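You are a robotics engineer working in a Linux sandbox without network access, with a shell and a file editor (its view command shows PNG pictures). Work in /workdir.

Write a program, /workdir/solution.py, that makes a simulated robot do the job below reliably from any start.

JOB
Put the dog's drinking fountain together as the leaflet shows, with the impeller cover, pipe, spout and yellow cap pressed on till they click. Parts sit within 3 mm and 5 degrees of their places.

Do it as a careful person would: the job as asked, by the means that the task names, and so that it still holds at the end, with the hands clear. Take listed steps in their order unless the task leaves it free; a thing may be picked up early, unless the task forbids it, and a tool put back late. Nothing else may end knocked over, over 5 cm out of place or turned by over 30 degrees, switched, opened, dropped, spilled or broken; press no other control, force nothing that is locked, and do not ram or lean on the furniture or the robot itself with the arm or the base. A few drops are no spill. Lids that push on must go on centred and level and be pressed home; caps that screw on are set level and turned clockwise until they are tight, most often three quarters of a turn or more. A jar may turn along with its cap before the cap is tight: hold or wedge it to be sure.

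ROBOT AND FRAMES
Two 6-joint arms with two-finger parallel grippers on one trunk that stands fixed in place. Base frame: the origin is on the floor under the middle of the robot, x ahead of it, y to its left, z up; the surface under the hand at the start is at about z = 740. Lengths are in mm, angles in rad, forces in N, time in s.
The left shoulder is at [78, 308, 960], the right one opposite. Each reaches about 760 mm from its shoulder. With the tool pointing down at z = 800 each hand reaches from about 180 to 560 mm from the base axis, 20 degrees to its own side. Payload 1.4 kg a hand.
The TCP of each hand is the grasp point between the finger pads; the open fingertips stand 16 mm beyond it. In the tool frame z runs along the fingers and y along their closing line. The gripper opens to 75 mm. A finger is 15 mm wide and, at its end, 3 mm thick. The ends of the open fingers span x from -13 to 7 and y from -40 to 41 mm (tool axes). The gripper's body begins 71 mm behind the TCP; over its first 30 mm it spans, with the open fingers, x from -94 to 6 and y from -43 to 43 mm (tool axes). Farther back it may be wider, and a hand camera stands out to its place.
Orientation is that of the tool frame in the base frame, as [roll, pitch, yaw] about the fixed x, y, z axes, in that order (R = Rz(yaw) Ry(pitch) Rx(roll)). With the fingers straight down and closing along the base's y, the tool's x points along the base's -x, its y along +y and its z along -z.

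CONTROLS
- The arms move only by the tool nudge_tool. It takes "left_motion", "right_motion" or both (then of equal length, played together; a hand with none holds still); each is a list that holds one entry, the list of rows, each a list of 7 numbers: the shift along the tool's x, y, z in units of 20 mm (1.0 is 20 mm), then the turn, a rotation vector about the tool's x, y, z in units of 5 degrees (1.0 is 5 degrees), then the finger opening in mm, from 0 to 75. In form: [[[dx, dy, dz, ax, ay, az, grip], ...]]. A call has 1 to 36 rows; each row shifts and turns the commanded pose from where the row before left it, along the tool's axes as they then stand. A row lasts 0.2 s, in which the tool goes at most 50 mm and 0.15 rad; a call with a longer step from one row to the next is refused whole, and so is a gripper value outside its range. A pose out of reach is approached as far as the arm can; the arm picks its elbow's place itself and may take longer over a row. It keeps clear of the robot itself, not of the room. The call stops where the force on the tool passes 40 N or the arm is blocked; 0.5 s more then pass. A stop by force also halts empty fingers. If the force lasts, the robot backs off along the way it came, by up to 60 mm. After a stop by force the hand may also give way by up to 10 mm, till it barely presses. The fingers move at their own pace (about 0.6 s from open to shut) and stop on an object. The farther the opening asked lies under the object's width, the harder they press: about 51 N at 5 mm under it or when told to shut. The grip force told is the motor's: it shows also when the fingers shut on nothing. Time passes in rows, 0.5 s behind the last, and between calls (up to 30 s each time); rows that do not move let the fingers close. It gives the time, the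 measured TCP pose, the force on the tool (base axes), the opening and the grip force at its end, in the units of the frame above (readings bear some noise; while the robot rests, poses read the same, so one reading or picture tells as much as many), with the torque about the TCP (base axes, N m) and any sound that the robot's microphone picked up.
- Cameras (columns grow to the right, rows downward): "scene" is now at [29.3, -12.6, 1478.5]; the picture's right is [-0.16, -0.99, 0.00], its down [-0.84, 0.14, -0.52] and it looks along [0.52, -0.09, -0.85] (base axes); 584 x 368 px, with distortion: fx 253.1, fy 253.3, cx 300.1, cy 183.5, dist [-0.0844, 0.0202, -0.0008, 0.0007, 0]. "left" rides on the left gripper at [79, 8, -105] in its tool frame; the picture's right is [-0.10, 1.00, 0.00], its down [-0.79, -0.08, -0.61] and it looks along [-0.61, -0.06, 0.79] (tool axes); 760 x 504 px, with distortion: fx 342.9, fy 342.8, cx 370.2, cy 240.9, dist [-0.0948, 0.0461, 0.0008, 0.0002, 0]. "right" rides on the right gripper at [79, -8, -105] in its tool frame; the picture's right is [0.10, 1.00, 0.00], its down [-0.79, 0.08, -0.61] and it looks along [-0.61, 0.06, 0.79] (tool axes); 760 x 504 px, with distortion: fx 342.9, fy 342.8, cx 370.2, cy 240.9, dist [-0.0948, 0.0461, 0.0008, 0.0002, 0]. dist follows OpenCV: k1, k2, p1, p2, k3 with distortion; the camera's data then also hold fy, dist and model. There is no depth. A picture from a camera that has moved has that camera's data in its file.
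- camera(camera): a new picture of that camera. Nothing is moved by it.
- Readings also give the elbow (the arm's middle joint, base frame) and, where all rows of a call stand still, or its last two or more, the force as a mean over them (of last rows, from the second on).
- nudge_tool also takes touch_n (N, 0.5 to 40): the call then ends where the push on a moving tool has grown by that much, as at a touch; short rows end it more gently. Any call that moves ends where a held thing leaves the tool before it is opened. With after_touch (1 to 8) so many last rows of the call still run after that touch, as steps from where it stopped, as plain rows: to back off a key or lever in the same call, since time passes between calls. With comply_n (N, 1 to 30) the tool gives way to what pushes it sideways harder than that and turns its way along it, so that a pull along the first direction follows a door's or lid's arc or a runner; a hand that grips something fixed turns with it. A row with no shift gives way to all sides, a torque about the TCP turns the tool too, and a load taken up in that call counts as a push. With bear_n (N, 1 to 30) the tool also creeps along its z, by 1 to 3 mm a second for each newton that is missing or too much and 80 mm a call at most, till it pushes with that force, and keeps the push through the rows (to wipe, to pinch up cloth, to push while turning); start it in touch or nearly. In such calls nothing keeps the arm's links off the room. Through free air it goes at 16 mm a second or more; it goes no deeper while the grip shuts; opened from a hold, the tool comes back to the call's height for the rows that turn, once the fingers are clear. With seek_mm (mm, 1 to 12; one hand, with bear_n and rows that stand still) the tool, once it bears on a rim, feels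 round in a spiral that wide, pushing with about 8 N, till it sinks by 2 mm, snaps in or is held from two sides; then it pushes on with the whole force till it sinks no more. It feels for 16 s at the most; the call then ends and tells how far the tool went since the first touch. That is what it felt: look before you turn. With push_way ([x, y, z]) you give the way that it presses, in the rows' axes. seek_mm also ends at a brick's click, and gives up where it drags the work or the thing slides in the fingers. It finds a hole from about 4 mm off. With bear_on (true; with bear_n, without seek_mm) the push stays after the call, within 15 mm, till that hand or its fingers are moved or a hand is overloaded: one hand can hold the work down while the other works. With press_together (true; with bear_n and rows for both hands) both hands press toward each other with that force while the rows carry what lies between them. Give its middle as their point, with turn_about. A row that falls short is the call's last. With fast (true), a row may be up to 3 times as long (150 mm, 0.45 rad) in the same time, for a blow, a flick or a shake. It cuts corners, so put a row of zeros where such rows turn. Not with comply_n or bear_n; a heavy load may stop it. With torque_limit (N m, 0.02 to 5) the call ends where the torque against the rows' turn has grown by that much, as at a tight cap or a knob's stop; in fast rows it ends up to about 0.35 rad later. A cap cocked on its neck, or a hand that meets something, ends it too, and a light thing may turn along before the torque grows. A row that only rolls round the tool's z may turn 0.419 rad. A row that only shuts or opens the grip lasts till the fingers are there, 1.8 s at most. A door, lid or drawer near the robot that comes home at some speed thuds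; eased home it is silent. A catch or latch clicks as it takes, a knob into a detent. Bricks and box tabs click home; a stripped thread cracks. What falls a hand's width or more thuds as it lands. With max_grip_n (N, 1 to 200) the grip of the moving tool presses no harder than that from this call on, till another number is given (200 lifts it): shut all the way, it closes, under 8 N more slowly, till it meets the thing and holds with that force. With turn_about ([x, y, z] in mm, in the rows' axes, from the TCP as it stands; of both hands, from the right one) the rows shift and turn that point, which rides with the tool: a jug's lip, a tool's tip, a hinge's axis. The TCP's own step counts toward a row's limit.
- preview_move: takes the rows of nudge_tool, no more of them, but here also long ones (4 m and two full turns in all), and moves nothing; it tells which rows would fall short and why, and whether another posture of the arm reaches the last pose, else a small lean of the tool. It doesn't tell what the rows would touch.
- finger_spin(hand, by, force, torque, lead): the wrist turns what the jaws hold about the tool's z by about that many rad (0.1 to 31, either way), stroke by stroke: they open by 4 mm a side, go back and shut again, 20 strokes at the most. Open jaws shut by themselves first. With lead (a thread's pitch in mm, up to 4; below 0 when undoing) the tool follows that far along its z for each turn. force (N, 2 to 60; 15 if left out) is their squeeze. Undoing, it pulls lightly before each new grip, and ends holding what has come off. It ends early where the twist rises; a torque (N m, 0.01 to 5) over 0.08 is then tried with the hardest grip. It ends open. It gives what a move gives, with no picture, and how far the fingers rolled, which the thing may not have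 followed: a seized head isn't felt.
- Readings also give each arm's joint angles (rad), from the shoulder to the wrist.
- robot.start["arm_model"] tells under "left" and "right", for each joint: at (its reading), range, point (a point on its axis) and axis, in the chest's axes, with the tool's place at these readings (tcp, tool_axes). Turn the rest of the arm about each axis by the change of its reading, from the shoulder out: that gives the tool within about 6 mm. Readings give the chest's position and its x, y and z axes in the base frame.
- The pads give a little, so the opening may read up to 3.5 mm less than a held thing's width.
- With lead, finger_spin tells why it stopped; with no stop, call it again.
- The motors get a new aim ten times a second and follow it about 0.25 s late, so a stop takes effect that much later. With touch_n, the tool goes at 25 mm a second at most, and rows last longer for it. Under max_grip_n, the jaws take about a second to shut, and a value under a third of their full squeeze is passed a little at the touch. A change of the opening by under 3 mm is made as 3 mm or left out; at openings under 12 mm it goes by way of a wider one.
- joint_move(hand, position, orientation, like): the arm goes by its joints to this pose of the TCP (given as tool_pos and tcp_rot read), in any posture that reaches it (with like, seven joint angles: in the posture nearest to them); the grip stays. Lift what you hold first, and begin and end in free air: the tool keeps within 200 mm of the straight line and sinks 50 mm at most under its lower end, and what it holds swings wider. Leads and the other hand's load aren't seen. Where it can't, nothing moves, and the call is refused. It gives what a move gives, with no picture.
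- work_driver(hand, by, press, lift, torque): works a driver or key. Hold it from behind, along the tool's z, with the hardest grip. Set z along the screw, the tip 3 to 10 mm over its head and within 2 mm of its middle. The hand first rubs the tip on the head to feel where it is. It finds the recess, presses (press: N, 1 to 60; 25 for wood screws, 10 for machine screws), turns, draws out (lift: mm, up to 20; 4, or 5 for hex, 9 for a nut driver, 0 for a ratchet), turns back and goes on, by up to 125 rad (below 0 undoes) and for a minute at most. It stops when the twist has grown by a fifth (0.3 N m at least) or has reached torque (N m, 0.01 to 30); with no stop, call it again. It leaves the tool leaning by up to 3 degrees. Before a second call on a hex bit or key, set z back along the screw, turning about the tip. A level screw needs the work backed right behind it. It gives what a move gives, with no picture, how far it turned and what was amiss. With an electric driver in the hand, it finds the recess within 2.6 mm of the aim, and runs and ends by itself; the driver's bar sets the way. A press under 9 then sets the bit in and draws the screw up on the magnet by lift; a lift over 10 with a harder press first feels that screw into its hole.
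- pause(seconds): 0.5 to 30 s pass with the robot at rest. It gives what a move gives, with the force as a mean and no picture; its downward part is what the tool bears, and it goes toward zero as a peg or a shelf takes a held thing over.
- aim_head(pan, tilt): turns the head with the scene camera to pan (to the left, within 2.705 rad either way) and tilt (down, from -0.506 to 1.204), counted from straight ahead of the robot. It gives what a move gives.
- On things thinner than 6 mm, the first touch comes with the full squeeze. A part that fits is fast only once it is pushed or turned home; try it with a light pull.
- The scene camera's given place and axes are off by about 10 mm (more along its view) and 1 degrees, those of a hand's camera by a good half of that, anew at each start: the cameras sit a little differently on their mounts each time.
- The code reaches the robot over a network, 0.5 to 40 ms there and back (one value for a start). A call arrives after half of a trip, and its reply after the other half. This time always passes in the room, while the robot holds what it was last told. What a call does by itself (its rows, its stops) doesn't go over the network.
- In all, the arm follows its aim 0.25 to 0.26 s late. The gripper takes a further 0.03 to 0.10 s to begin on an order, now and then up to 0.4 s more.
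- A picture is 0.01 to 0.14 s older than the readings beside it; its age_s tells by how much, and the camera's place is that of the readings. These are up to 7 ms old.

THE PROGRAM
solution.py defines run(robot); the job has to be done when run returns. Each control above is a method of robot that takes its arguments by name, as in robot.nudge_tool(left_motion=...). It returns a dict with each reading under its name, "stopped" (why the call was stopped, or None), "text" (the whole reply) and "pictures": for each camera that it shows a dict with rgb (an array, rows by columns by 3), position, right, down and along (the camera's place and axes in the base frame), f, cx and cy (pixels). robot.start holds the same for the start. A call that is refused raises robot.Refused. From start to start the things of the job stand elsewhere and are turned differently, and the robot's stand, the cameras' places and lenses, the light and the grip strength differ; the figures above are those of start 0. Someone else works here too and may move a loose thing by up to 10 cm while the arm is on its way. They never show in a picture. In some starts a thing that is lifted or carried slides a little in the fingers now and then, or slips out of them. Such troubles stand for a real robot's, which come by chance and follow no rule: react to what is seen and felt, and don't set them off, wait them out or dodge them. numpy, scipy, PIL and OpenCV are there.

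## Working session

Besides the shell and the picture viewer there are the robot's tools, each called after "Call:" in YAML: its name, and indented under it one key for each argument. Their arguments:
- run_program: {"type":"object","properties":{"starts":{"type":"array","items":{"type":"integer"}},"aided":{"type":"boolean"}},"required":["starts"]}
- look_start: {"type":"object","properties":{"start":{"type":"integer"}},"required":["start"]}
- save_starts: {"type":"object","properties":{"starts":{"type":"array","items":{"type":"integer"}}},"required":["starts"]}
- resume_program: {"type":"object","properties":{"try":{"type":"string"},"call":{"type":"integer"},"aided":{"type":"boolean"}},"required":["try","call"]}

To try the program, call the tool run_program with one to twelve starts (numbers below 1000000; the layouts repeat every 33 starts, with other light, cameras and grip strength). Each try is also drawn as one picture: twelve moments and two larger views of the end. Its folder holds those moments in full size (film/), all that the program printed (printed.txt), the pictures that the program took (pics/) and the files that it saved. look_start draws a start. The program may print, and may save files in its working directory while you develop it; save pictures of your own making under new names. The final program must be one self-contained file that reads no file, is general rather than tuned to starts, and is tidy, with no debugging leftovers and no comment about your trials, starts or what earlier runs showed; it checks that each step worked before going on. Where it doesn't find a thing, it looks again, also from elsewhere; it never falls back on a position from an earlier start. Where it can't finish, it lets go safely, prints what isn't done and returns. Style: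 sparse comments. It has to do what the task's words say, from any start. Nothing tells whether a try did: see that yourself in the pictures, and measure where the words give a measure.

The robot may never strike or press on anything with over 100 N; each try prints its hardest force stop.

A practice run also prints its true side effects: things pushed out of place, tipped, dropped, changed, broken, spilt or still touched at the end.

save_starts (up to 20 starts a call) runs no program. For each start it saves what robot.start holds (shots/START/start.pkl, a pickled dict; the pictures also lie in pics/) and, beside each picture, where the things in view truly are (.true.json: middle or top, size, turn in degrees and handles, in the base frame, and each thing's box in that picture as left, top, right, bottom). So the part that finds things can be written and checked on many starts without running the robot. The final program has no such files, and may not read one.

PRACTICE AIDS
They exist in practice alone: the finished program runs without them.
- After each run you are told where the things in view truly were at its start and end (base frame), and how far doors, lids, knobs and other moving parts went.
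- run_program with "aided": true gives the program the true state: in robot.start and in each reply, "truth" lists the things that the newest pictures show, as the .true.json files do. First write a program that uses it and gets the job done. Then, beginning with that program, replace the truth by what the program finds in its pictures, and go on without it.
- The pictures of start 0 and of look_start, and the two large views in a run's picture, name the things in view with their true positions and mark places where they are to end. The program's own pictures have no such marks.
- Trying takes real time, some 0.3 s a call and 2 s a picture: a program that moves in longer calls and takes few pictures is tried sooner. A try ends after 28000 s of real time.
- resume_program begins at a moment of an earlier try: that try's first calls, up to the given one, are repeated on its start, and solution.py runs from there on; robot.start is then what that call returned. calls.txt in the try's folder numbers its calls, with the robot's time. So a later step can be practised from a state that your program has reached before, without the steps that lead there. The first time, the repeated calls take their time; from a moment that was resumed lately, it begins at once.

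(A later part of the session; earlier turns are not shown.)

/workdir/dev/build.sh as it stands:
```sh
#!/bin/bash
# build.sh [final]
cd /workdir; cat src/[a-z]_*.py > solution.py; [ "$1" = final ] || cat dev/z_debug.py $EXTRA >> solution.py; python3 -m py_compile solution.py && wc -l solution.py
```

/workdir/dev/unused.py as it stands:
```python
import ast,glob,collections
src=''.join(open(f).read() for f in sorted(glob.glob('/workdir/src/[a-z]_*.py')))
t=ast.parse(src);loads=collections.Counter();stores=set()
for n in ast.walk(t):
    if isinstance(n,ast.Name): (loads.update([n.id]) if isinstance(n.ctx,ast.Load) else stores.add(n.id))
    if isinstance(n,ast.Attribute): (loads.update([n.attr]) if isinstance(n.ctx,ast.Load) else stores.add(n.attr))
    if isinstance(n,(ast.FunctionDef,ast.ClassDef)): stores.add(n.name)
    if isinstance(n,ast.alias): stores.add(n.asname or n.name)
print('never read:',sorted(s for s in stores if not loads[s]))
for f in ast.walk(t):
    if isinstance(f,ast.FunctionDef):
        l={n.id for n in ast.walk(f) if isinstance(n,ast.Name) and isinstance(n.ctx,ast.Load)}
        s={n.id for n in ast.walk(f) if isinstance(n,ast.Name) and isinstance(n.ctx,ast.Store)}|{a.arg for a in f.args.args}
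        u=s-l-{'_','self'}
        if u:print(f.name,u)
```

```bash
cd /workdir && cat src/b_shapes.py src/c_vision.py
```

```text
# ---------------------------------------------------------------- shapes

# Mean and spread of log(red / green), log(blue / green) and log(brightness), against the table.
COLOURS = {
    'sky': ((-.28, .19, -.6), (.11, .08, .45)),
    'black': ((.02, 0, -1.4), (.12, .14, .55)),
    'white': ((.01, -.01, 0), (.05, .06, .35)),
    'grey': ((.01, .03, -.6), (.05, .06, .3)),
    'steel': ((.01, .03, -.35), (.05, .06, .28)),
    'blue': ((-.5, .6, -.9), (.25, .2, .5)),
    'green': ((-.36, -.62, -1.2), (.2, .2, .55)),
    'teal': ((-.8, 0, -.85), (.3, .1, .5)),
    'yellow': ((.2, -1.2, -.6), (.12, .3, .5)),
    'wood': ((.24, -.48, -.3), (.08, .14, .4)),
    'table': ((0, 0, -.03), (.04, .05, .22)),
}
WAYS = 8
CHANNEL = {name: WAYS + i for i, name in enumerate(COLOURS)}
PLAIN, ROUND, SHARP = 0, 1, 2


class Lathe:
    """A solid of revolution. Rows (r, z, kind of edge[, colour from here on]) run out, up and back in."""

    def __init__(self, rows, x=0.):
        self.at = np.array([x, 0., 0.])
        self.a = np.array([row[:2] for row in rows], float)
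        self.edge = np.array([row[2] for row in rows])
        self.paint, colour = [], None
        for row in rows:
            colour = row[3] if len(row) > 3 else colour
            self.paint.append(CHANNEL.get(colour))
        self.d = np.roll(self.a, -1, 0) - self.a
        self.length = norm(self.d)
        self.normal = self.d[:, ::-1] * [1, -1] / self.length[:, None]
        self.convex = (np.roll(self.normal, 1, 0) * self.d).sum(1) < 0

    def features(self, eye, step):
        """Rows of point, tangent and channel (-1 on an edge, else its colour) that face the eye."""
        eye = eye - self.at
        rho, toward = np.hypot(*eye[:2]) + 1e-9, np.arctan2(eye[1], eye[0])
        limit = self.normal[:, 0] * self.a[:, 0] - self.normal[:, 1] * (eye[2] - self.a[:, 1])
        out = []

        def circle(r, gap):
            n = int(np.clip(2 * np.pi * r / gap, 6, 120))
            return (np.arange(n) + .5) * 2 * np.pi / n

        def facing(i, angle, by=0.):
            return self.normal[i, 0] * rho * np.cos(angle) > limit[i] + by

        def add(rz, angle, along, channel):
            c, s = np.cos(angle + toward), np.sin(angle + toward)
            t = (-s, c, 0) if along is None else (along[0] * c, along[0] * s, along[1])
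            out.append(np.stack(np.broadcast_arrays(rz[..., 0] * c, rz[..., 0] * s, rz[..., 1], *t, channel), -1))

        for i, rz in enumerate(self.a):
            if self.edge[i]:
                angle = circle(rz[0], step)
                below, above = facing(i - 1, angle), facing(i, angle)
                add(rz, angle[(below != above) & self.convex[i] | below & above & (self.edge[i] == SHARP)], None, -1)
            n = int(self.length[i] / step + .5)
            if n and self.edge[i] and self.edge[(i + 1) % len(self.a)] and abs(limit[i]) < self.normal[i, 0] * rho:
                side = np.arccos(limit[i] / (self.normal[i, 0] * rho))
                for angle in (side, -side):
                    add(rz + (np.arange(n)[:, None] + .5) / n * self.d[i], angle, unit(self.d[i]), -1)
            if self.paint[i] and self.length[i] > .6 * step:
                gap = max(step, self.a[:, 0].max() / 4)
                n = int(self.length[i] / gap) + 1
                for f in (np.arange(n) + .5) / n:
                    angle = circle(rz[0] + f * self.d[i, 0], gap)
                    add(rz + f * self.d[i], angle[facing(i, angle, .25 * norm(eye))], None, self.paint[i])
        out = np.vstack(out)
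        out[:, :3] += self.at
        return out

    def hides(self, eye, X, slack):
        """Whether the solid stands between the eye and each point."""
        e, D = eye - self.at, X - eye
        A, B, C = (D[:, :2] ** 2).sum(1)[:, None], (D[:, :2] @ e[:2])[:, None], e[:2] @ e[:2]
        nr, nz = self.normal.T
        k, dz = nr * self.a[:, 0] + nz * (self.a[:, 1] - e[2]), D[:, 2:]
        a, b = nr ** 2 * A - (nz * dz) ** 2, nr ** 2 * B + k * nz * dz
        flat = abs(nr) < 1e-6
        disc = np.where(flat, 0, b * b - a * (nr ** 2 * C - k ** 2))
        hidden = np.zeros(len(X), bool)
        with np.errstate(all='ignore'):
            for t in ((-b + np.sqrt(disc)) / a, (-b - np.sqrt(disc)) / a):
                r, z = np.sqrt(A * t * t + 2 * B * t + C) - self.a[:, 0], e[2] + t * dz - self.a[:, 1]
                along = nr * z - nz * r
                hidden |= ((t > 0) & (t < 1 - slack / norm(D)[:, None]) & (along >= 0) & (along <= self.length)
                           & (abs(nr * r + nz * z) < 1e-3) & (flat | (disc > 1e-7 * b * b))).any(1)
        return hidden

    def distance(self, X):
        """From points to the solid; below zero inside it."""
        X = X - self.at
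        p = np.c_[np.hypot(X[:, 0], X[:, 1]), X[:, 2]][:, None] - self.a
        f = np.clip((p * self.d).sum(2) / self.length ** 2, 0, 1)
        gap = norm(p - f[..., None] * self.d)[:, self.a[:, 0] * 2 + self.d[:, 0] > 0].min(1)
        crosses = ((p[..., 1] < 0) != (p[..., 1] < self.d[:, 1])) & ((p * self.normal).sum(2) * self.d[:, 1] < 0)
        return np.where(crosses.sum(1) % 2, -gap, gap)


class Shape:
    """A part: its solids, the half width and band of heights where it is gripped, and the score that proves it seen."""

    def __init__(self, name, lathes, grip=None, sure=.42, soft=False, lying=90 * DEG):
        self.name, self.lathes = name, lathes
        self.radius, self.height = lathes[0].a.max(0)
        self.middle = UP * self.height / 2
        self.reach = np.hypot(self.radius, self.height / 2)
        self.grip, self.soft, self.lying = grip, soft, lying
        self.sure, self.likely = sure, max(sure - .12, .3)

    def features(self, eye, step):
        F = np.vstack([lathe.features(eye, step) for lathe in self.lathes])
        return F[~self.hides(eye, F[:, :3], .4)]

    def hides(self, eye, X, slack):
        return np.any([lathe.hides(eye, X, slack) for lathe in self.lathes], 0)

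    def distance(self, X):
        return np.min([lathe.distance(X) for lathe in self.lathes], 0)

    def drum(self):
        """Points round its foot and its top."""
        a = np.arange(16) * np.pi / 8
        return np.vstack([np.c_[self.radius * np.cos(a), self.radius * np.sin(a), 0 * a + z] for z in (0, self.height)])

    def lowest(self, R):
        r, z = self.lathes[0].a.T
        return (z * R[2, 2] - r * np.hypot(R[2, 0], R[2, 1])).min()

    def resting(self, xy, floor, R=np.eye(3)):
        """Pose with the middle over xy and the lowest point on the floor."""
        return frame(R, [*(xy - (R @ self.middle)[:2]), floor - self.lowest(R)])


class Squashed:
    """A soft shape in a grip, shrunk by a factor along the closing line; that is the y axis of the given frame."""

    def __init__(self, shape, grip, factor):
        self.shape, self.middle = shape, shape.middle
        self.A = grip @ np.diag([1, factor, 1, 1]) @ inv(grip)

    def features(self, eye, step):
        F = self.shape.features(app(np.linalg.inv(self.A), eye), step)
        return np.c_[app(self.A, F[:, :3]), F[:, 3:6] @ self.A[:3, :3].T, F[:, 6]]


class Board:
    """A drying board."""
    name, half, height, radius, reach = 'board', np.array([125., 135.]), 9., 184., 184.
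    middle, likely = UP * height / 2, .3

    def features(self, eye, step):
        grid = range(-105, 106, 35)
        rows = [[x, y, self.height, 1, 0, 0, CHANNEL['wood']] for x in grid for y in grid]
        for out, along in ((0, 1), (1, 0)):
            for side in (1, -1):
                for at in np.arange(18 - self.half[along], self.half[along] - 18, 2 * step):
                    row = np.array([0, 0, self.height * (side * eye[out] < self.half[out] + 10), 0, 0, 0, -1.])
                    row[[out, along, 3 + along]] = side * self.half[out], at, 1
                    rows.append(row)
        return np.array(rows)

    def distance(self, X):
        d = abs(X - self.middle) - [*self.half, self.height / 2]
        return norm(np.maximum(d, 0)) + np.minimum(d.max(1), 0)


class Leaflet:
    """The sheet that leans back behind the parts: its outline, its dark band and its round picture."""
    rise, across = np.array([np.sin(.45), 0, np.cos(.45)]), np.array([0., 1., 0.])
    middle = 146 * rise

    def features(self, eye, step):
        rows = [(u, v, 1, 0, -1) for v in (3, 294) for u in range(-200, 201, 12)]
        rows += [(u, v, 0, 1, -1) for u in (-210, 210) for v in range(8, 290, 10)]
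        rows += [(u, v, 1, 0, -1) for v in (183, 246) for u in range(-195, 115, 16)]
        for a in np.arange(0, 6.2, .3):
            for r, channel in ((35, -1), (22, CHANNEL['grey'])):
                rows.append((r * np.cos(a) - 120, r * np.sin(a) + 46, -np.sin(a), np.cos(a), channel))
        rows, plane = np.array(rows), np.array([self.across, self.rise])
        return np.c_[rows[:, :2] @ plane, rows[:, 2:4] @ plane, rows[:, 4]]

    def distance(self, X):
        return np.max([X @ np.cross(self.rise, self.across), abs(X[:, 1]) - 210, X[:, 2] - 265], 0)


BOARD, LEAFLET = Board(), Leaflet()
SEAT_OFFSET = 52.
SEAT = [(21.5, 3.8, PLAIN), (24.4, 3.8, ROUND), (24.4, 9.6, SHARP), (22.7, 9.6, ROUND), (21.5, 7.8, SHARP)]
BASIN = Shape('basin', [Lathe([
    (0, 0, PLAIN), (86, 0, PLAIN), (87.6, 3, ROUND), (90.1, 6, ROUND, 'sky'), (94, 30, ROUND), (95.8, 79, ROUND),
    (95.8, 90, ROUND), (94.5, 92, SHARP), (91.4, 92, SHARP), (89.9, 66, SHARP), (82.9, 66, SHARP), (80, 12, PLAIN),
    (76, 8, PLAIN), (25.5, 8, ROUND), (25.5, 17, SHARP), (23.5, 17, ROUND), (21.7, 14.8, SHARP), (21.7, 8, PLAIN),
    (0, 8, PLAIN)])])
MOTOR = Shape('motor', [Lathe([
    (0, 0, PLAIN, 'black'), (19.8, 0, ROUND), (20.5, .5, SHARP), (20.5, 23.7, SHARP), (12.5, 23.7, ROUND),
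    (12.5, 26, ROUND), (11.5, 28, SHARP), (8.9, 28, SHARP), (7.9, 26.5, PLAIN), (7.9, 10, PLAIN), (0, 10, PLAIN)])],
    (20.8, 12, 23), .36)
IMPELLER = Shape('impeller', [Lathe([
    (0, 0, PLAIN, 'black'), (6.5, 0, ROUND), (7.2, .6, SHARP), (7.2, 18.1, ROUND, 'white'), (11.1, 18.1, SHARP),
    (11.1, 20, ROUND), (8, 20, PLAIN), (8, 28, PLAIN), (0, 29, PLAIN)])], (11, 16, 28), .4, lying=78 * DEG)
COVER = Shape('impeller cover', [Lathe([
    (13, 0, SHARP, 'grey'), (16.2, 0, ROUND), (16.9, .5, SHARP), (16.9, 17.4, ROUND), (15.6, 19, SHARP),
    (5.3, 19, SHARP), (5.3, 29.8, ROUND), (4.4, 31, ROUND, None), (3.2, 31, SHARP), (3.2, 17, PLAIN),
    (13, 17, PLAIN)])], (16.9, 5, 17), .4)
RING = Shape('foam ring', [Lathe([
    (17.7, 1, SHARP, 'blue'), (19, 0, PLAIN), (27.1, 0, ROUND), (27.9, .9, SHARP), (27.9, 22.9, SHARP),
    (27, 24, ROUND), (17.7, 24, SHARP, None)])], (27.9, 6, 23), .52, soft=True)
PIPE = Shape('pipe', [Lathe([
    (6, 0, SHARP, 'white'), (8.3, 0, ROUND), (8.9, .3, SHARP), (8.9, 75, ROUND), (7.7, 77, ROUND, None),
    (6.3, 77, SHARP)])], (8.9, 40, 70))
PLATE = Shape('filter plate', [Lathe([
    (9.6, 2.3, SHARP, 'white'), (12, 0, PLAIN), (88, 0, PLAIN), (89, 3.2, ROUND), (89, 3.8, SHARP), (15, 3.8, SHARP),
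    (15, 22.8, ROUND), (14, 24, SHARP, None), (9.6, 24, SHARP)]), Lathe(SEAT, SEAT_OFFSET), Lathe(SEAT, -SEAT_OFFSET)],
    (15, 9, 23))
FILTER = Shape('carbon filter', [Lathe([
    (0, 0, PLAIN, 'green'), (20, 0, ROUND), (20.9, 1, SHARP), (20.9, 16.7, SHARP), (19.5, 18, ROUND),
    (17.4, 18, SHARP, 'black'), (0, 18, PLAIN)])], (20.9, 7.5, 17), .45)
DISH = Shape('dish', [Lathe([
    (9.8, 6.9, SHARP, 'steel'), (12, 0, PLAIN), (90, 0, PLAIN), (97.1, 5.9, ROUND), (97.1, 11.9, SHARP),
    (93, 11.9, PLAIN), (90, 8.2, PLAIN), (17.9, 8.2, SHARP), (17.9, 24.6, SHARP), (17.1, 26, ROUND, None),
    (9.8, 26, SHARP)])], (17.9, 11.5, 25), .38)
SPOUT = Shape('spout', [Lathe([
    (0, 0, PLAIN, 'teal'), (24.6, 0, ROUND), (25.8, .7, SHARP), (25.8, 10.3, ROUND), (23.7, 14.8, ROUND),
    (21.8, 16, ROUND), (14.6, 19.5, ROUND), (4.8, 19.9, SHARP), (4.8, 26.5, ROUND), (3.9, 28, ROUND, None),
    (2.9, 28, SHARP), (2.9, 19, PLAIN), (0, 19, PLAIN)])], (25.8, 2.5, 11), .48)
CAP = Shape('yellow cap', [Lathe([
    (0, 10, PLAIN), (5, 10, PLAIN), (5, 0, SHARP, 'yellow'), (9.9, 0, ROUND), (10.9, .7, SHARP), (10.9, 11.8, ROUND),
    (9, 16, SHARP), (0, 16, PLAIN)])], (10.9, 3, 13))
DECKS = {PLATE: 69.8, DISH: 94.2}

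TIP = 16.5
FINGER = [(TIP, -6, 2.5), (0, -23, 5.2), (-13, -38, 7.6), (-37, -62, 17.5), (-50, -88, 23), (-68, -88, 28)]
HAND = [(-94, 8, 46, -65, -101), (-80, -8, 36, -101, -240), (8, 66, 15, -100, -128), (64, 95, 22, -89, -122)]


def hand_blocks(width):
    """The fingers, body, wrist and camera as convex blocks of eight corners, in the tool frame."""
    blocks = [[(x, side * (width / 2 + y), z) for z, far, thick in pair for x in (7, far) for y in (0, thick)]
              for side in (1, -1) for pair in zip(FINGER, FINGER[1:])]
    blocks += [[(x, y, z) for z in (z0, z1) for x in (x0, x1) for y in (-half, half)] for x0, x1, half, z0, z1 in HAND]
    return np.array(blocks, float).reshape(-1, 2, 2, 2, 3)


@lru_cache(None)
def hand_points(width):
    points = []
    for block in hand_blocks(width):
        f = [np.linspace(0, 1, int(norm(np.diff(block, axis=i)).max() / 13) + 2) for i in range(3)]
        grid = np.einsum('ai,bj,ck,ijkx->abcx', *(np.c_[1 - t, t] for t in f), block)
        grid[1:-1, 1:-1, 1:-1] = np.nan
        points.append(grid[~np.isnan(grid[..., 0])])
    return np.vstack(points)


class Fingers:
    """The edges of the open fingers, by which a hand's camera is placed on its mount."""
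    LINES = [[(7, 2.3, 14), (7, 5.2, 0), (7, 7.6, -13), (7, 12.6, -24.6), (7, 18.6, -40), (7, 23.8, -52)],
             [(-2, 0, 14.6), (-15.5, .1, 2.2), (-25.3, .65, -8.6), (-35.1, 1.3, -19), (-45, 1.9, -30)],
             [(7, .3, TIP), (7, 1.8, TIP)]]
    middle, reach = np.zeros(3), 60.

    def __init__(self, width):
        lines = [np.add(line, [0, width / 2, 0]) * [1, side, 1] for line in self.LINES for side in (1, -1)]
        self.rows = np.array([[*(a + f * (b - a)), *unit(b - a), -1] for line in lines for a, b in zip(line, line[1:])
                              for f in np.linspace(.1, .9, 5)])

    def features(self, eye, step):
        return self.rows


# ---------------------------------------------------------------- vision

class View:
    """One picture, with maps of its edges by direction and of its colours."""

    def __init__(self, picture, white=None):
        self.rgb = picture['rgb']
        self.focal = np.array([picture['f'], picture['fy']])
        self.centre = np.array([picture['cx'], picture['cy']])
        self.dist = [float(k) for k in picture['dist']]
        self.T = frame(Rotation.from_matrix(np.c_[picture['right'], picture['down'], picture['along']]).as_matrix(),
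                       picture['position'])
        self.size = np.array(self.rgb.shape[1::-1])
        self.open = np.ones(self.rgb.shape[:2], np.uint8)
        self.image = cv2.GaussianBlur(self.rgb.astype(np.float32), (0, 0), .7)
        self.maps = np.zeros((WAYS + len(COLOURS), *self.open.shape), np.uint8)
        self.map_edges()
        if white is not None:
            self.map_colours(white)

    def map_edges(self):
        smooth = cv2.GaussianBlur(self.image, (0, 0), .7)
        gx, gy = cv2.Sobel(smooth, -1, 1, 0, scale=1 / 8), cv2.Sobel(smooth, -1, 0, 1, scale=1 / 8)
        xx, xy, yy = (cv2.transform(a * b, np.ones((1, 3))) for a, b in ((gx, gx), (gx, gy), (gy, gy)))
        self.faint = 1.5 + 2 * np.sqrt(np.percentile((xx + yy)[::4, ::4], 30))
        for k in range(WAYS):
            c, s = np.float32([np.cos(k * np.pi / WAYS), np.sin(k * np.pi / WAYS)])
            across = c * c * xx + 2 * c * s * xy + s * s * yy
            strength = np.maximum(across - 2 * (xx + yy - across), 0) / (xx + yy + np.float32(self.faint ** 2))
            self.maps[k] = 255 * cv2.GaussianBlur(strength, (0, 0), 1.)

    def tones(self, white):
        logs = np.log(cv2.GaussianBlur(self.image, (0, 0), 1.) / np.float32(white) + np.float32(.04))
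        return cv2.transform(logs, np.array([[1, -1, 0], [0, -1, 1], [1 / 3, 1 / 3, 1 / 3]]))

    def map_colours(self, white):
        tones = self.tones(white)
        for name, (mean, spread) in COLOURS.items():
            off = cv2.transform(tones, np.c_[np.eye(3), -np.array(mean)] / np.array(spread)[:, None])
            self.maps[CHANNEL[name]] = 255 / (1 + cv2.transform(off * off, np.ones((1, 3)) / 5) ** 3)

    def project(self, X):
        Y = (X - self.T[:3, 3].astype(X.dtype)) @ self.T[:3, :3].astype(X.dtype)
        z = np.maximum(Y[..., 2], 1)
        x, y = Y[..., 0] / z, Y[..., 1] / z
        k1, k2, p1, p2, _ = self.dist
        r = np.minimum(x * x + y * y, 3)
        g = 1 + r * (k1 + k2 * r) + 2 * (p1 * y + p2 * x)
        return np.stack([x * g + p2 * r, y * g + p1 * r], -1) * self.focal.astype(X.dtype) + self.centre.astype(X.dtype)

    def cover(self, blocks, margin):
        """Marks what these convex blocks hide."""
        for block in blocks.reshape(len(blocks), -1, 3):
            a, b = np.triu_indices(len(block), 1)
            X = np.linspace(block[a], block[b], 7).reshape(-1, 3)
            X = X[app(inv(self.T), X)[:, 2] > 12]
            if len(X):
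                hull = cv2.convexHull(np.rint(self.project(X)).astype(np.int32))
                cv2.fillConvexPoly(self.open, hull, 0)
                cv2.polylines(self.open, [hull], True, 0, 2 * margin)

    def index(self, u):
        """Flat index of each pixel, and whether it lies in the picture."""
        x, y = (np.clip(u[..., i] + .5, 1, self.size[i] - 2).astype(np.int32) for i in (0, 1))
        return y * int(self.size[0]) + x, (x > 1) & (y > 1) & (x < self.size[0] - 2) & (y < self.size[1] - 2)

    def shows(self, X):
        i, inside = self.index(self.project(X))
        return inside & (self.open.ravel()[i] > 0)

    def faces(self, centre, reach):
        """Whether some of this ball may lie in the picture."""
        Y = app(inv(self.T), centre)
        return Y[2] > 0 and (abs(Y[:2]) < .6 * self.size / self.focal * Y[2] + 1.4 * reach).all()

    def peaks(self, u, n, reach):
        """Offsets along the normals n at which edges cross them, and how clear each is (0 to 1)."""
        offsets = np.arange(-reach - 1, reach + 1.1, .5)
        line = u[:, None] + offsets[:, None] * n[:, None]
        left, middle, right = (cv2.remap(self.image, (line + a * n[:, None, ::-1] * [1, -1]).astype(np.float32), None,
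                                         cv2.INTER_CUBIC, borderMode=cv2.BORDER_REPLICATE) for a in (-1.2, 0, 1.2))
        profile = (left + middle + right) / 3
        g = norm(profile[:, 2:] - profile[:, :-2])
        before, g, after = g[:, :-2], g[:, 1:-1], g[:, 2:]
        where = offsets[2:-2] + .25 * np.clip((before - after) / np.minimum(before - 2 * g + after, -1e-6), -1, 1)
        clear = g * g / (g * g + self.faint ** 2 + 2 * norm(left - right)[:, 2:-2] ** 2 / 2.4 ** 2)
        return where, clear * ((g > before) & (g >= after)) * (.4 + .6 * g / (g.max(1, keepdims=True) + 1e-6))


class Outline:
    """What a view would show of a shape in a pose: edge points with their normals, and coloured points."""

    def __init__(self, view, shape, T, others=(), in_front=None, pixels=4.):
        self.view, self.T = view, T
        eye = view.T[:3, 3]
        self.range = norm(app(T, shape.middle) - eye)
        F = shape.features(app(inv(T), eye), pixels * self.range / view.focal[0])
        X = app(T, F[:, :3])
        seen = view.shows(X)
        if in_front:
            seen |= in_front(X) & view.index(view.project(X))[1]
        for other in others:
            back = inv(other.T)
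            ray, to = unit(X - eye), app(other.T, other.shape.middle) - eye
            near = seen & (norm(np.cross(ray, to)) < other.shape.reach)
            if near.any():
                seen[near] = ~other.shape.hides(app(back, eye), app(back, X[near]), 1.5)
        self.edge = F[seen, 6] < 0
        self.count, self.total = self.edge.sum(), (F[:, 6] < 0).sum()
        self.share = self.count / max(self.total, 1)
        self.X = X[seen]
        self.u = view.project(self.X)
        self.slope = np.stack([view.project(self.X + .01 * e) - self.u for e in np.eye(3)], -1) / .01
        self.normal = unit(np.einsum('nij,nj->ni', self.slope, F[seen, 3:6] @ T[:3, :3].T))[:, ::-1] * [1, -1]
        way = np.rint(np.arctan2(self.normal[:, 1], self.normal[:, 0]) * WAYS / np.pi) % WAYS
        self.channel = np.where(self.edge, way, F[seen, 6]).astype(np.int32)
        self.motion = np.concatenate([self.slope, np.cross((self.X - T[:3, 3])[:, None], self.slope)], 2)
        self.weight = np.where(self.edge, 1 / max(self.count, 1), 1 / max(len(self.X) - self.count, 1))

    def match(self, u, keep=slice(None), masked=True):
        """How well the picture bears out the edges and the colours at these pixels (each 0 to 1)."""
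        i, ok = self.view.index(u)
        if masked:
            ok &= self.view.open.ravel()[i] > 0
        value = self.view.maps.ravel()[i + self.channel[keep] * self.view.open.size] * ok
        edge = self.edge[keep]
        return [value[..., k].sum(-1) / (255. * max(k.sum(), 1)) for k in (edge, ~edge)]

    def explore(self, prior, masked):
        """The small motion within the prior that matches best, by annealed sampling."""
        rng = np.random.default_rng(0)
        keep = rng.permutation(len(self.X))[:160]
        motion = self.motion[keep].reshape(-1, 6)
        spread, stiff = motion.T @ motion / len(motion), np.linalg.inv(prior)
        wide = np.sqrt(np.trace(spread @ prior))
        best, scatter = np.zeros((1, 6)), 1.7 * prior
        for n, pixels in ((int(np.clip(40 * wide ** 2, 300, 6000)), 2.), (900, 1.), (600, .5), (300, .5)):
            x = np.repeat(best, n // len(best), 0)
            x = np.vstack([best, x + rng.standard_normal(x.shape) @ np.linalg.cholesky(scatter).T])
            edges, colours = self.match(self.u[keep] + (x @ motion.T).reshape(len(x), -1, 2), keep, masked)
            score = edges + .4 * colours - .004 * ((x @ stiff) * x).sum(1)
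            best = x[np.argsort(-score)[:n // 100 + 5]]
            scatter = np.linalg.inv(2 * stiff + spread / pixels ** 2)
        return best[0]


class Fit:
    """The pose of a shape that best explains one view, near a guess with a covariance."""

    def __init__(self, view, shape, guess, prior, others=(), in_front=None, by_colour=.6):
        self.T, self.score, self.support, self.surprise = guess, 0., 0., 0.
        stiff = np.linalg.inv(prior)
        for blur in (None, 1.5, .8):
            line = Outline(view, shape, self.T, others, in_front)
            self.count, self.total, self.share = line.count, line.total, line.share
            if line.count < 10:
                return
            if blur is None:
                self.T = nudged(guess, line.explore(prior, in_front is None))
                continue
            n = line.normal[line.edge]
            where, clear = view.peaks(line.u[line.edge], n, 4)
            slope = np.einsum('ni,nij->nj', n, line.motion[line.edge])
            x, gone = np.zeros(6), between(guess, self.T)
            for sigma in np.linspace(blur, .6 * blur + .2, 4):
                weight = clear * np.exp(-.5 * ((where - (slope @ x)[:, None]) / sigma) ** 2)
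                total = weight.sum(1)
                trust = total / (total + .2) * 4 / (1 + line.count / 50)
                self.information = slope.T @ (slope * trust[:, None])
                pull = slope.T @ (trust * (weight * where).sum(1) / (total + 1e-9))
                x = np.linalg.solve(self.information + stiff, pull - stiff @ gone)
            self.T = nudged(self.T, x)
        self.moved = between(guess, self.T)
        self.surprise = self.moved @ stiff @ self.moved
        self.support = weight.max(1).mean()
        self.colour = line.match(line.u, masked=False)[1] if line.count < len(line.X) else .7
        self.score = self.support * (1 - by_colour + by_colour * self.colour)
        self.range, self.ray = line.range, unit(app(self.T, shape.middle) - view.T[:3, 3])
        self.pull = stiff @ self.moved
```

```bash
cd /workdir && bash dev/build.sh final && awk 'length > 120' solution.py | wc -l && grep -n "print(\|open(\|pickle\|truth\|savez\|imwrite" solution.py; OMP_NUM_THREADS=1 python3 dev/unused.py 2>&1 | tail; python3 -m pyflakes solution.py 2>&1 | head; ls runs | tail -3
```

```text
2007 solution.py
0
1973:            print(f'The {part.shape.name} looks home and was pressed hard, but its click was not made out.')
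1998:            print(f'Stopped ({trouble}). Not put on:', ', '.join(part.shape.name for part in left))
2003:                print(f'The {part.shape.name} was put on, but is no longer seen in its place.')
never read: ['_', '__init__', '__lt__']
features {'step', 'eye'}
features {'step', 'eye'}
python3.13: No module named pyflakes
051_start341
051_start342
051_start343
```

Call:
run_program:
  starts: [1001,1002,1003,1004,1005,1006,1007,1008,1009,1010,1011,1012]

```text
start 1001: the program ran to its end; ended at 525 s after 530 calls; force stops 0; side effects: none; picture: runs/052_start1001/film.png
truly, at the start (base frame, mm): fountain basin middle [464.0, -137.0, 786.0], turned -90.0 degrees; pump motor middle [292.0, 65.0, 763.0], turned -118.0 degrees; pump impeller middle [312.0, 168.0, 763.0], turned -159.0 degrees; foam ring middle [259.0, -384.0, 759.0], turned -33.0 degrees; filter plate middle [441.0, 255.0, 761.0], turned 102.0 degrees; carbon filter middle [360.0, 101.0, 758.0], turned 83.0 degrees; carbon filter middle [285.0, 265.0, 758.0], turned -75.0 degrees; drinking dish middle [419.0, -459.0, 762.0], turned -90.0 degrees; impeller cover middle [450.0, 59.0, 764.0], turned 1.0 degrees; riser pipe middle [490.0, 59.0, 788.0], turned -84.0 degrees; dome spout middle [514.0, -308.0, 763.0], turned 158.0 degrees; spout cap middle [360.0, -307.0, 757.0], turned -180.0 degrees; drying board middle [379.0, 158.0, 744.0], turned -84.0 degrees; drying board middle [393.0, -423.0, 744.0], turned -90.0 degrees; leaflet middle [685.0, -163.0, 873.0], turned -91.0 degrees
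truly, at the end (base frame, mm): fountain basin middle [464.0, -137.0, 786.0], turned -90.0 degrees; filter plate middle [464.0, -136.0, 818.0], turned 62.0 degrees; drinking dish middle [463.0, -136.0, 839.0], turned -72.0 degrees; riser pipe middle [464.0, -137.0, 830.0], turned -98.0 degrees; dome spout middle [464.0, -137.0, 870.0], turned 153.0 degrees; spout cap middle [464.0, -137.0, 884.0], turned 158.0 degrees; drying board middle [393.0, -423.0, 744.0], turned -90.0 degrees; drying board middle [379.0, 158.0, 744.0], turned -84.0 degrees

start 1002: the program ran to its end; ended at 450 s after 417 calls; force stops 0; side effects: none; picture: runs/052_start1002/film.png
truly, at the start (base frame, mm): fountain basin middle [468.0, -39.0, 786.0], turned -87.0 degrees; pump motor middle [375.0, 147.0, 763.0], turned -90.0 degrees; pump impeller middle [329.0, 200.0, 763.0], turned -178.0 degrees; foam ring middle [402.0, -208.0, 761.0], turned -89.0 degrees; filter plate middle [512.0, 291.0, 761.0], turned 10.0 degrees; carbon filter middle [317.0, 375.0, 758.0], turned 161.0 degrees; carbon filter middle [309.0, 306.0, 758.0], turned 103.0 degrees; drinking dish middle [491.0, -407.0, 762.0], turned 170.0 degrees; impeller cover middle [484.0, 115.0, 760.0], turned -172.0 degrees; riser pipe middle [537.0, 156.0, 788.0], turned -88.0 degrees; dome spout middle [539.0, -220.0, 763.0], turned -85.0 degrees; spout cap middle [484.0, -231.0, 757.0], turned -166.0 degrees; drying board middle [434.0, 263.0, 744.0], turned -88.0 degrees; drying board middle [454.0, -333.0, 744.0], turned -85.0 degrees
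truly, at the end (base frame, mm): fountain basin middle [468.0, -39.0, 786.0], turned -87.0 degrees; filter plate middle [468.0, -39.0, 818.0], turned -41.0 degrees; carbon filter middle [429.0, -5.0, 819.0], turned 95.0 degrees; carbon filter middle [507.0, -73.0, 819.0], turned -7.0 degrees; drinking dish middle [468.0, -39.0, 839.0], turned -138.0 degrees; riser pipe middle [468.0, -39.0, 830.0], turned -103.0 degrees; dome spout middle [468.0, -39.0, 870.0], turned -134.0 degrees; spout cap middle [468.0, -39.0, 884.0], turned -154.0 degrees; drying board middle [454.0, -333.0, 744.0], turned -85.0 degrees; drying board middle [434.0, 263.0, 744.0], turned -88.0 degrees

start 1003: the program ran to its end; ended at 926 s after 672 calls; force stops 0; side effects: none; picture: runs/052_start1003/film.png
truly, at the start (base frame, mm): fountain basin middle [491.0, -123.0, 786.0], turned -77.0 degrees; pump motor middle [383.0, 41.0, 763.0], turned 162.0 degrees; pump impeller middle [368.0, 101.0, 763.0], turned 124.0 degrees; foam ring middle [386.0, -322.0, 761.0], turned -104.0 degrees; filter plate middle [570.0, 235.0, 761.0], turned 169.0 degrees; carbon filter middle [364.0, 293.0, 756.0], turned 92.0 degrees; carbon filter middle [362.0, 169.0, 758.0], turned -29.0 degrees; drinking dish middle [435.0, -552.0, 762.0], turned 86.0 degrees; impeller cover middle [493.0, 35.0, 764.0], turned -92.0 degrees; riser pipe middle [558.0, 33.0, 788.0], turned -92.0 degrees; spout cap middle [448.0, -312.0, 757.0], turned 167.0 degrees; drying board middle [462.0, 147.0, 744.0], turned -92.0 degrees; drying board middle [450.0, -440.0, 744.0], turned -104.0 degrees
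truly, at the end (base frame, mm): fountain basin middle [491.0, -123.0, 786.0], turned -77.0 degrees; filter plate middle [491.0, -123.0, 818.0], turned 126.0 degrees; carbon filter middle [461.0, -81.0, 819.0], turned -42.0 degrees; carbon filter middle [523.0, -165.0, 819.0], turned -54.0 degrees; drinking dish middle [491.0, -124.0, 839.0], turned 135.0 degrees; riser pipe middle [490.0, -123.0, 830.0], turned -108.0 degrees; dome spout middle [567.0, -360.0, 763.0], turned -104.0 degrees; spout cap middle [448.0, -312.0, 757.0], turned 167.0 degrees; drying board middle [450.0, -440.0, 744.0], turned -104.0 degrees; drying board middle [462.0, 147.0, 744.0], turned -92.0 degrees
Stopped (spout: there is no way to take it). Not put on: spout, yellow cap

start 1004: the program ran to its end; ended at 475 s after 443 calls; force stops 0; side effects: none; picture: runs/052_start1004/film.png
truly, at the start (base frame, mm): fountain basin middle [556.0, -75.0, 786.0], turned -91.0 degrees; pump motor middle [350.0, 127.0, 760.0], turned -116.0 degrees; pump impeller middle [447.0, 74.0, 763.0], turned 89.0 degrees; foam ring middle [362.0, -345.0, 761.0], turned 22.0 degrees; filter plate middle [550.0, 340.0, 761.0], turned 35.0 degrees; carbon filter middle [550.0, 171.0, 758.0], turned 109.0 degrees; carbon filter middle [355.0, 226.0, 756.0], turned 49.0 degrees; drinking dish middle [533.0, -462.0, 762.0], turned -142.0 degrees; impeller cover middle [520.0, 98.0, 764.0], turned -90.0 degrees; riser pipe middle [585.0, 97.0, 788.0], turned -90.0 degrees; dome spout middle [515.0, -233.0, 761.0], turned 112.0 degrees; spout cap middle [410.0, -313.0, 757.0], turned 6.0 degrees; drying board middle [486.0, 208.0, 744.0], turned -90.0 degrees; drying board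 middle [501.0, -390.0, 744.0], turned -70.0 degrees
truly, at the end (base frame, mm): fountain basin middle [556.0, -75.0, 786.0], turned -91.0 degrees; filter plate middle [557.0, -75.0, 818.0], turned -3.0 degrees; carbon filter middle [609.0, -78.0, 819.0], turned 50.0 degrees; drinking dish middle [557.0, -75.0, 839.0], turned -111.0 degrees; riser pipe middle [557.0, -75.0, 830.0], turned -100.0 degrees; dome spout middle [557.0, -75.0, 870.0], turned 59.0 degrees; spout cap middle [557.0, -75.0, 884.0], turned 28.0 degrees; drying board middle [501.0, -390.0, 744.0], turned -70.0 degrees; drying board middle [486.0, 208.0, 744.0], turned -90.0 degrees

start 1005: the program ran to its end; ended at 608 s after 613 calls; force stops 0; side effects: none; picture: runs/052_start1005/film.png
truly, at the start (base frame, mm): fountain basin middle [513.0, -201.0, 786.0], turned -103.0 degrees; pump motor middle [416.0, -47.0, 760.0], turned -41.0 degrees; pump impeller middle [548.0, 18.0, 763.0], turned 116.0 degrees; foam ring middle [402.0, -394.0, 758.0], turned -70.0 degrees; filter plate middle [623.0, 211.0, 761.0], turned -162.0 degrees; carbon filter middle [413.0, 244.0, 755.0], turned -33.0 degrees; carbon filter middle [416.0, 116.0, 758.0], turned -36.0 degrees; drinking dish middle [614.0, -565.0, 761.0], turned 147.0 degrees; impeller cover middle [465.0, 21.0, 764.0], turned -88.0 degrees; riser pipe middle [639.0, -10.0, 788.0], turned -90.0 degrees; dome spout middle [676.0, -359.0, 760.0], turned 91.0 degrees; spout cap middle [441.0, -488.0, 757.0], turned 70.0 degrees; drying board middle [539.0, -470.0, 744.0], turned -90.0 degrees
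truly, at the end (base frame, mm): fountain basin middle [513.0, -201.0, 786.0], turned -103.0 degrees; filter plate middle [514.0, -201.0, 818.0], turned 133.0 degrees; carbon filter middle [480.0, -163.0, 819.0], turned -98.0 degrees; carbon filter middle [549.0, -239.0, 819.0], turned -99.0 degrees; drinking dish middle [514.0, -200.0, 839.0], turned -171.0 degrees; riser pipe middle [514.0, -200.0, 830.0], turned -89.0 degrees; dome spout middle [514.0, -200.0, 870.0], turned 107.0 degrees; spout cap middle [514.0, -200.0, 884.0], turned 113.0 degrees; drying board middle [539.0, -470.0, 744.0], turned -90.0 degrees

start 1006: the program ran to its end; ended at 468 s after 470 calls; force stops 0; side effects: none; picture: runs/052_start1006/film.png
truly, at the start (base frame, mm): fountain basin middle [359.0, -27.0, 786.0], turned -174.0 degrees; pump motor middle [321.0, 130.0, 763.0], turned -79.0 degrees; pump impeller middle [321.0, 362.0, 763.0], turned 103.0 degrees; foam ring middle [259.0, -242.0, 761.0], turned -84.0 degrees; filter plate middle [477.0, 353.0, 761.0], turned -51.0 degrees; carbon filter middle [251.0, 305.0, 756.0], turned 38.0 degrees; carbon filter middle [306.0, 192.0, 758.0], turned -95.0 degrees; drinking dish middle [312.0, -420.0, 762.0], turned -132.0 degrees; impeller cover middle [332.0, 259.0, 764.0], turned 178.0 degrees; riser pipe middle [514.0, 161.0, 788.0], turned -79.0 degrees; dome spout middle [452.0, -211.0, 763.0], turned -27.0 degrees; spout cap middle [485.0, -370.0, 757.0], turned -38.0 degrees; drying board middle [395.0, 251.0, 744.0], turned -79.0 degrees; drying board middle [359.0, -332.0, 744.0], turned -84.0 degrees; leaflet middle [655.0, -9.0, 873.0], turned -90.0 degrees
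truly, at the end (base frame, mm): fountain basin middle [359.0, -27.0, 786.0], turned -174.0 degrees; filter plate middle [359.0, -27.0, 818.0], turned -124.0 degrees; carbon filter middle [331.0, -70.0, 819.0], turned 85.0 degrees; carbon filter middle [389.0, 16.0, 819.0], turned -103.0 degrees; drinking dish middle [359.0, -27.0, 839.0], turned -72.0 degrees; riser pipe middle [359.0, -27.0, 830.0], turned -42.0 degrees; dome spout middle [358.0, -27.0, 870.0], turned -9.0 degrees; spout cap middle [358.0, -27.0, 884.0], turned 28.0 degrees; drying board middle [359.0, -332.0, 744.0], turned -84.0 degrees; drying board middle [395.0, 251.0, 744.0], turned -79.0 degrees

start 1007: the program ran to its end; ended at 383 s after 375 calls; force stops 0; side effects: none; picture: runs/052_start1007/film.png
truly, at the start (base frame, mm): fountain basin middle [383.0, -41.0, 786.0], turned 176.0 degrees; pump motor middle [271.0, 144.0, 763.0], turned 146.0 degrees; pump impeller middle [351.0, 246.0, 763.0], turned -65.0 degrees; foam ring middle [339.0, -207.0, 761.0], turned 153.0 degrees; filter plate middle [426.0, 381.0, 761.0], turned -81.0 degrees; carbon filter middle [273.0, 347.0, 758.0], turned 15.0 degrees; carbon filter middle [351.0, 142.0, 758.0], turned -125.0 degrees; drinking dish middle [322.0, -402.0, 762.0], turned -31.0 degrees; impeller cover middle [434.0, 237.0, 764.0], turned 44.0 degrees; riser pipe middle [495.0, 146.0, 788.0], turned -82.0 degrees; dome spout middle [481.0, -205.0, 763.0], turned -165.0 degrees; spout cap middle [491.0, -280.0, 757.0], turned -124.0 degrees; drying board middle [376.0, -321.0, 744.0], turned -87.0 degrees; drying board middle [380.0, 240.0, 744.0], turned -82.0 degrees; leaflet middle [671.0,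 24.0, 873.0], turned -90.0 degrees
truly, at the end (base frame, mm): fountain basin middle [382.0, -41.0, 786.0], turned 176.0 degrees; filter plate middle [381.0, -41.0, 818.0], turned -140.0 degrees; carbon filter middle [340.0, -74.0, 819.0], turned -110.0 degrees; carbon filter middle [421.0, -7.0, 819.0], turned -118.0 degrees; drinking dish middle [381.0, -41.0, 839.0], turned 26.0 degrees; riser pipe middle [381.0, -41.0, 830.0], turned -126.0 degrees; dome spout middle [381.0, -41.0, 870.0], turned -172.0 degrees; spout cap middle [381.0, -41.0, 884.0], turned -42.0 degrees; drying board middle [376.0, -321.0, 744.0], turned -87.0 degrees; drying board middle [380.0, 240.0, 744.0], turned -82.0 degrees

start 1008: the program ran to its end; ended at 450 s after 437 calls; force stops 0; side effects: none; picture: runs/052_start1008/film.png
truly, at the start (base frame, mm): fountain basin middle [442.0, -99.0, 786.0], turned -11.0 degrees; pump motor middle [409.0, 140.0, 763.0], turned -89.0 degrees; pump impeller middle [543.0, 160.0, 763.0], turned 97.0 degrees; foam ring middle [451.0, -355.0, 761.0], turned -5.0 degrees; filter plate middle [583.0, 291.0, 761.0], turned -79.0 degrees; carbon filter middle [400.0, 335.0, 758.0], turned -89.0 degrees; carbon filter middle [402.0, 245.0, 758.0], turned -89.0 degrees; drinking dish middle [598.0, -432.0, 761.0], turned -179.0 degrees; impeller cover middle [527.0, 99.0, 760.0], turned 1.0 degrees; riser pipe middle [604.0, 140.0, 788.0], turned -89.0 degrees; dome spout middle [609.0, -252.0, 763.0], turned -122.0 degrees; spout cap middle [494.0, -260.0, 757.0], turned -90.0 degrees; drying board middle [489.0, -370.0, 744.0], turned -90.0 degrees; drying board middle [502.0, 248.0, 744.0], turned -89.0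 degrees
truly, at the end (base frame, mm): fountain basin middle [442.0, -99.0, 786.0], turned -11.0 degrees; filter plate middle [442.0, -100.0, 818.0], turned -126.0 degrees; carbon filter middle [413.0, -142.0, 819.0], turned -122.0 degrees; carbon filter middle [473.0, -58.0, 819.0], turned -113.0 degrees; drinking dish middle [442.0, -100.0, 839.0], turned -128.0 degrees; riser pipe middle [442.0, -100.0, 830.0], turned -123.0 degrees; dome spout middle [442.0, -100.0, 870.0], turned -119.0 degrees; spout cap middle [442.0, -100.0, 884.0], turned -54.0 degrees; drying board middle [489.0, -370.0, 744.0], turned -90.0 degrees; drying board middle [502.0, 248.0, 744.0], turned -89.0 degrees

start 1009: the program ran to its end; ended at 585 s after 514 calls; force stops 0; side effects: none; picture: runs/052_start1009/film.png
truly, at the start (base frame, mm): fountain basin middle [451.0, -82.0, 786.0], turned 90.0 degrees; pump motor middle [275.0, 58.0, 760.0], turned -44.0 degrees; pump impeller middle [348.0, 256.0, 763.0], turned -57.0 degrees; foam ring middle [295.0, -302.0, 761.0], turned 166.0 degrees; filter plate middle [517.0, 269.0, 761.0], turned -127.0 degrees; carbon filter middle [305.0, 328.0, 758.0], turned -124.0 degrees; carbon filter middle [257.0, 188.0, 756.0], turned -33.0 degrees; drinking dish middle [375.0, -478.0, 762.0], turned -15.0 degrees; impeller cover middle [344.0, 190.0, 764.0], turned 114.0 degrees; riser pipe middle [487.0, 91.0, 788.0], turned -91.0 degrees; dome spout middle [496.0, -300.0, 763.0], turned -106.0 degrees; spout cap middle [455.0, -240.0, 751.0], turned -16.0 degrees; drying board middle [389.0, 203.0, 744.0], turned -91.0 degrees; drying board middle [376.0, -375.0, 744.0], turned -106.0 degrees
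truly, at the end (base frame, mm): fountain basin middle [451.0, -82.0, 786.0], turned 90.0 degrees; filter plate middle [451.0, -82.0, 818.0], turned -164.0 degrees; carbon filter middle [402.0, -96.0, 819.0], turned 168.0 degrees; drinking dish middle [451.0, -82.0, 839.0], turned 39.0 degrees; dome spout middle [451.0, -83.0, 870.0], turned -97.0 degrees; spout cap middle [451.0, -83.0, 884.0], turned 152.0 degrees; drying board middle [376.0, -375.0, 744.0], turned -106.0 degrees; drying board middle [389.0, 203.0, 744.0], turned -91.0 degrees

start 1010: the program ran to its end; ended at 409 s after 386 calls; force stops 0; side effects: none; picture: runs/052_start1010/film.png
truly, at the start (base frame, mm): fountain basin middle [396.0, 10.0, 786.0], turned 100.0 degrees; pump motor middle [340.0, 185.0, 763.0], turned -82.0 degrees; pump impeller middle [398.0, 222.0, 763.0], turned 72.0 degrees; foam ring middle [308.0, -155.0, 759.0], turned 7.0 degrees; filter plate middle [487.0, 356.0, 761.0], turned 7.0 degrees; carbon filter middle [320.0, 367.0, 758.0], turned -162.0 degrees; carbon filter middle [344.0, 439.0, 755.0], turned 113.0 degrees; drinking dish middle [408.0, -365.0, 762.0], turned 80.0 degrees; impeller cover middle [470.0, 198.0, 764.0], turned -82.0 degrees; riser pipe middle [534.0, 207.0, 788.0], turned -82.0 degrees; dome spout middle [537.0, -181.0, 763.0], turned -95.0 degrees; spout cap middle [419.0, -163.0, 757.0], turned -79.0 degrees; drying board middle [420.0, 302.0, 744.0], turned -82.0 degrees; drying board middle [433.0, -277.0, 744.0], turned -95.0 degrees
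truly, at the end (base frame, mm): fountain basin middle [396.0, 10.0, 786.0], turned 100.0 degrees; filter plate middle [397.0, 11.0, 818.0], turned -10.0 degrees; carbon filter middle [449.0, 1.0, 819.0], turned 161.0 degrees; carbon filter middle [346.0, 20.0, 819.0], turned -15.0 degrees; drinking dish middle [396.0, 10.0, 839.0], turned 133.0 degrees; riser pipe middle [397.0, 11.0, 830.0], turned -47.0 degrees; dome spout middle [397.0, 11.0, 870.0], turned -129.0 degrees; spout cap middle [397.0, 11.0, 884.0], turned -59.0 degrees; drying board middle [420.0, 302.0, 744.0], turned -82.0 degrees; drying board middle [433.0, -277.0, 744.0], turned -95.0 degrees

start 1011: the program ran to its end; ended at 519 s after 517 calls; force stops 0; side effects: none; picture: runs/052_start1011/film.png
truly, at the start (base frame, mm): fountain basin middle [530.0, -78.0, 786.0], turned -93.0 degrees; pump motor middle [467.0, 170.0, 763.0], turned -2.0 degrees; pump impeller middle [452.0, 70.0, 763.0], turned 101.0 degrees; foam ring middle [394.0, -271.0, 761.0], turned -53.0 degrees; filter plate middle [587.0, 300.0, 761.0], turned -94.0 degrees; carbon filter middle [385.0, 344.0, 755.0], turned 51.0 degrees; carbon filter middle [385.0, 200.0, 758.0], turned -91.0 degrees; drinking dish middle [551.0, -501.0, 760.0], turned -122.0 degrees; impeller cover middle [527.0, 136.0, 764.0], turned 65.0 degrees; riser pipe middle [584.0, 88.0, 788.0], turned -91.0 degrees; dome spout middle [551.0, -265.0, 763.0], turned -143.0 degrees; spout cap middle [376.0, -445.0, 757.0], turned 35.0 degrees; drying board middle [485.0, 199.0, 744.0], turned -91.0 degrees
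truly, at the end (base frame, mm): fountain basin middle [530.0, -78.0, 786.0], turned -93.0 degrees; filter plate middle [531.0, -78.0, 818.0], turned -134.0 degrees; carbon filter middle [495.0, -115.0, 819.0], turned -33.0 degrees; carbon filter middle [568.0, -41.0, 819.0], turned -112.0 degrees; drinking dish middle [531.0, -78.0, 839.0], turned -70.0 degrees; riser pipe middle [530.0, -78.0, 830.0], turned -105.0 degrees; dome spout middle [530.0, -78.0, 870.0], turned -126.0 degrees; spout cap middle [530.0, -78.0, 884.0], turned 89.0 degrees; drying board middle [475.0, -395.0, 744.0], turned -85.0 degrees; drying board middle [485.0, 199.0, 744.0], turned -91.0 degrees

start 1012: the program ran to its end; ended at 423 s after 408 calls; force stops 0; side effects: none; picture: runs/052_start1012/film.png
truly, at the start (base frame, mm): fountain basin middle [382.0, -36.0, 786.0], turned 54.0 degrees; pump motor middle [294.0, 145.0, 763.0], turned -90.0 degrees; pump impeller middle [299.0, 192.0, 763.0], turned 98.0 degrees; foam ring middle [297.0, -229.0, 761.0], turned -89.0 degrees; filter plate middle [467.0, 324.0, 761.0], turned -57.0 degrees; carbon filter middle [267.0, 378.0, 758.0], turned -66.0 degrees; carbon filter middle [299.0, 304.0, 758.0], turned 24.0 degrees; drinking dish middle [465.0, -439.0, 760.0], turned 85.0 degrees; impeller cover middle [446.0, 150.0, 764.0], turned 74.0 degrees; riser pipe middle [489.0, 140.0, 788.0], turned -90.0 degrees; dome spout middle [482.0, -222.0, 763.0], turned -89.0 degrees; spout cap middle [269.0, -330.0, 757.0], turned 23.0 degrees; drying board middle [389.0, 250.0, 744.0], turned -90.0 degrees; drying board middle [388.0, -328.0, 744.0], turned -89.0 degrees; leaflet middle [684.0, -52.0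, 873.0], turned -93.0 degrees
truly, at the end (base frame, mm): fountain basin middle [382.0, -36.0, 786.0], turned 54.0 degrees; filter plate middle [382.0, -36.0, 818.0], turned -92.0 degrees; carbon filter middle [379.0, -89.0, 819.0], turned -177.0 degrees; carbon filter middle [384.0, 16.0, 819.0], turned -78.0 degrees; drinking dish middle [381.0, -37.0, 839.0], turned 160.0 degrees; riser pipe middle [381.0, -36.0, 830.0], turned -89.0 degrees; dome spout middle [381.0, -36.0, 870.0], turned 14.0 degrees; spout cap middle [381.0, -36.0, 884.0], turned 116.0 degrees; drying board middle [388.0, -328.0, 744.0], turned -89.0 degrees; drying board middle [389.0, 250.0, 744.0], turned -90.0 degrees
```

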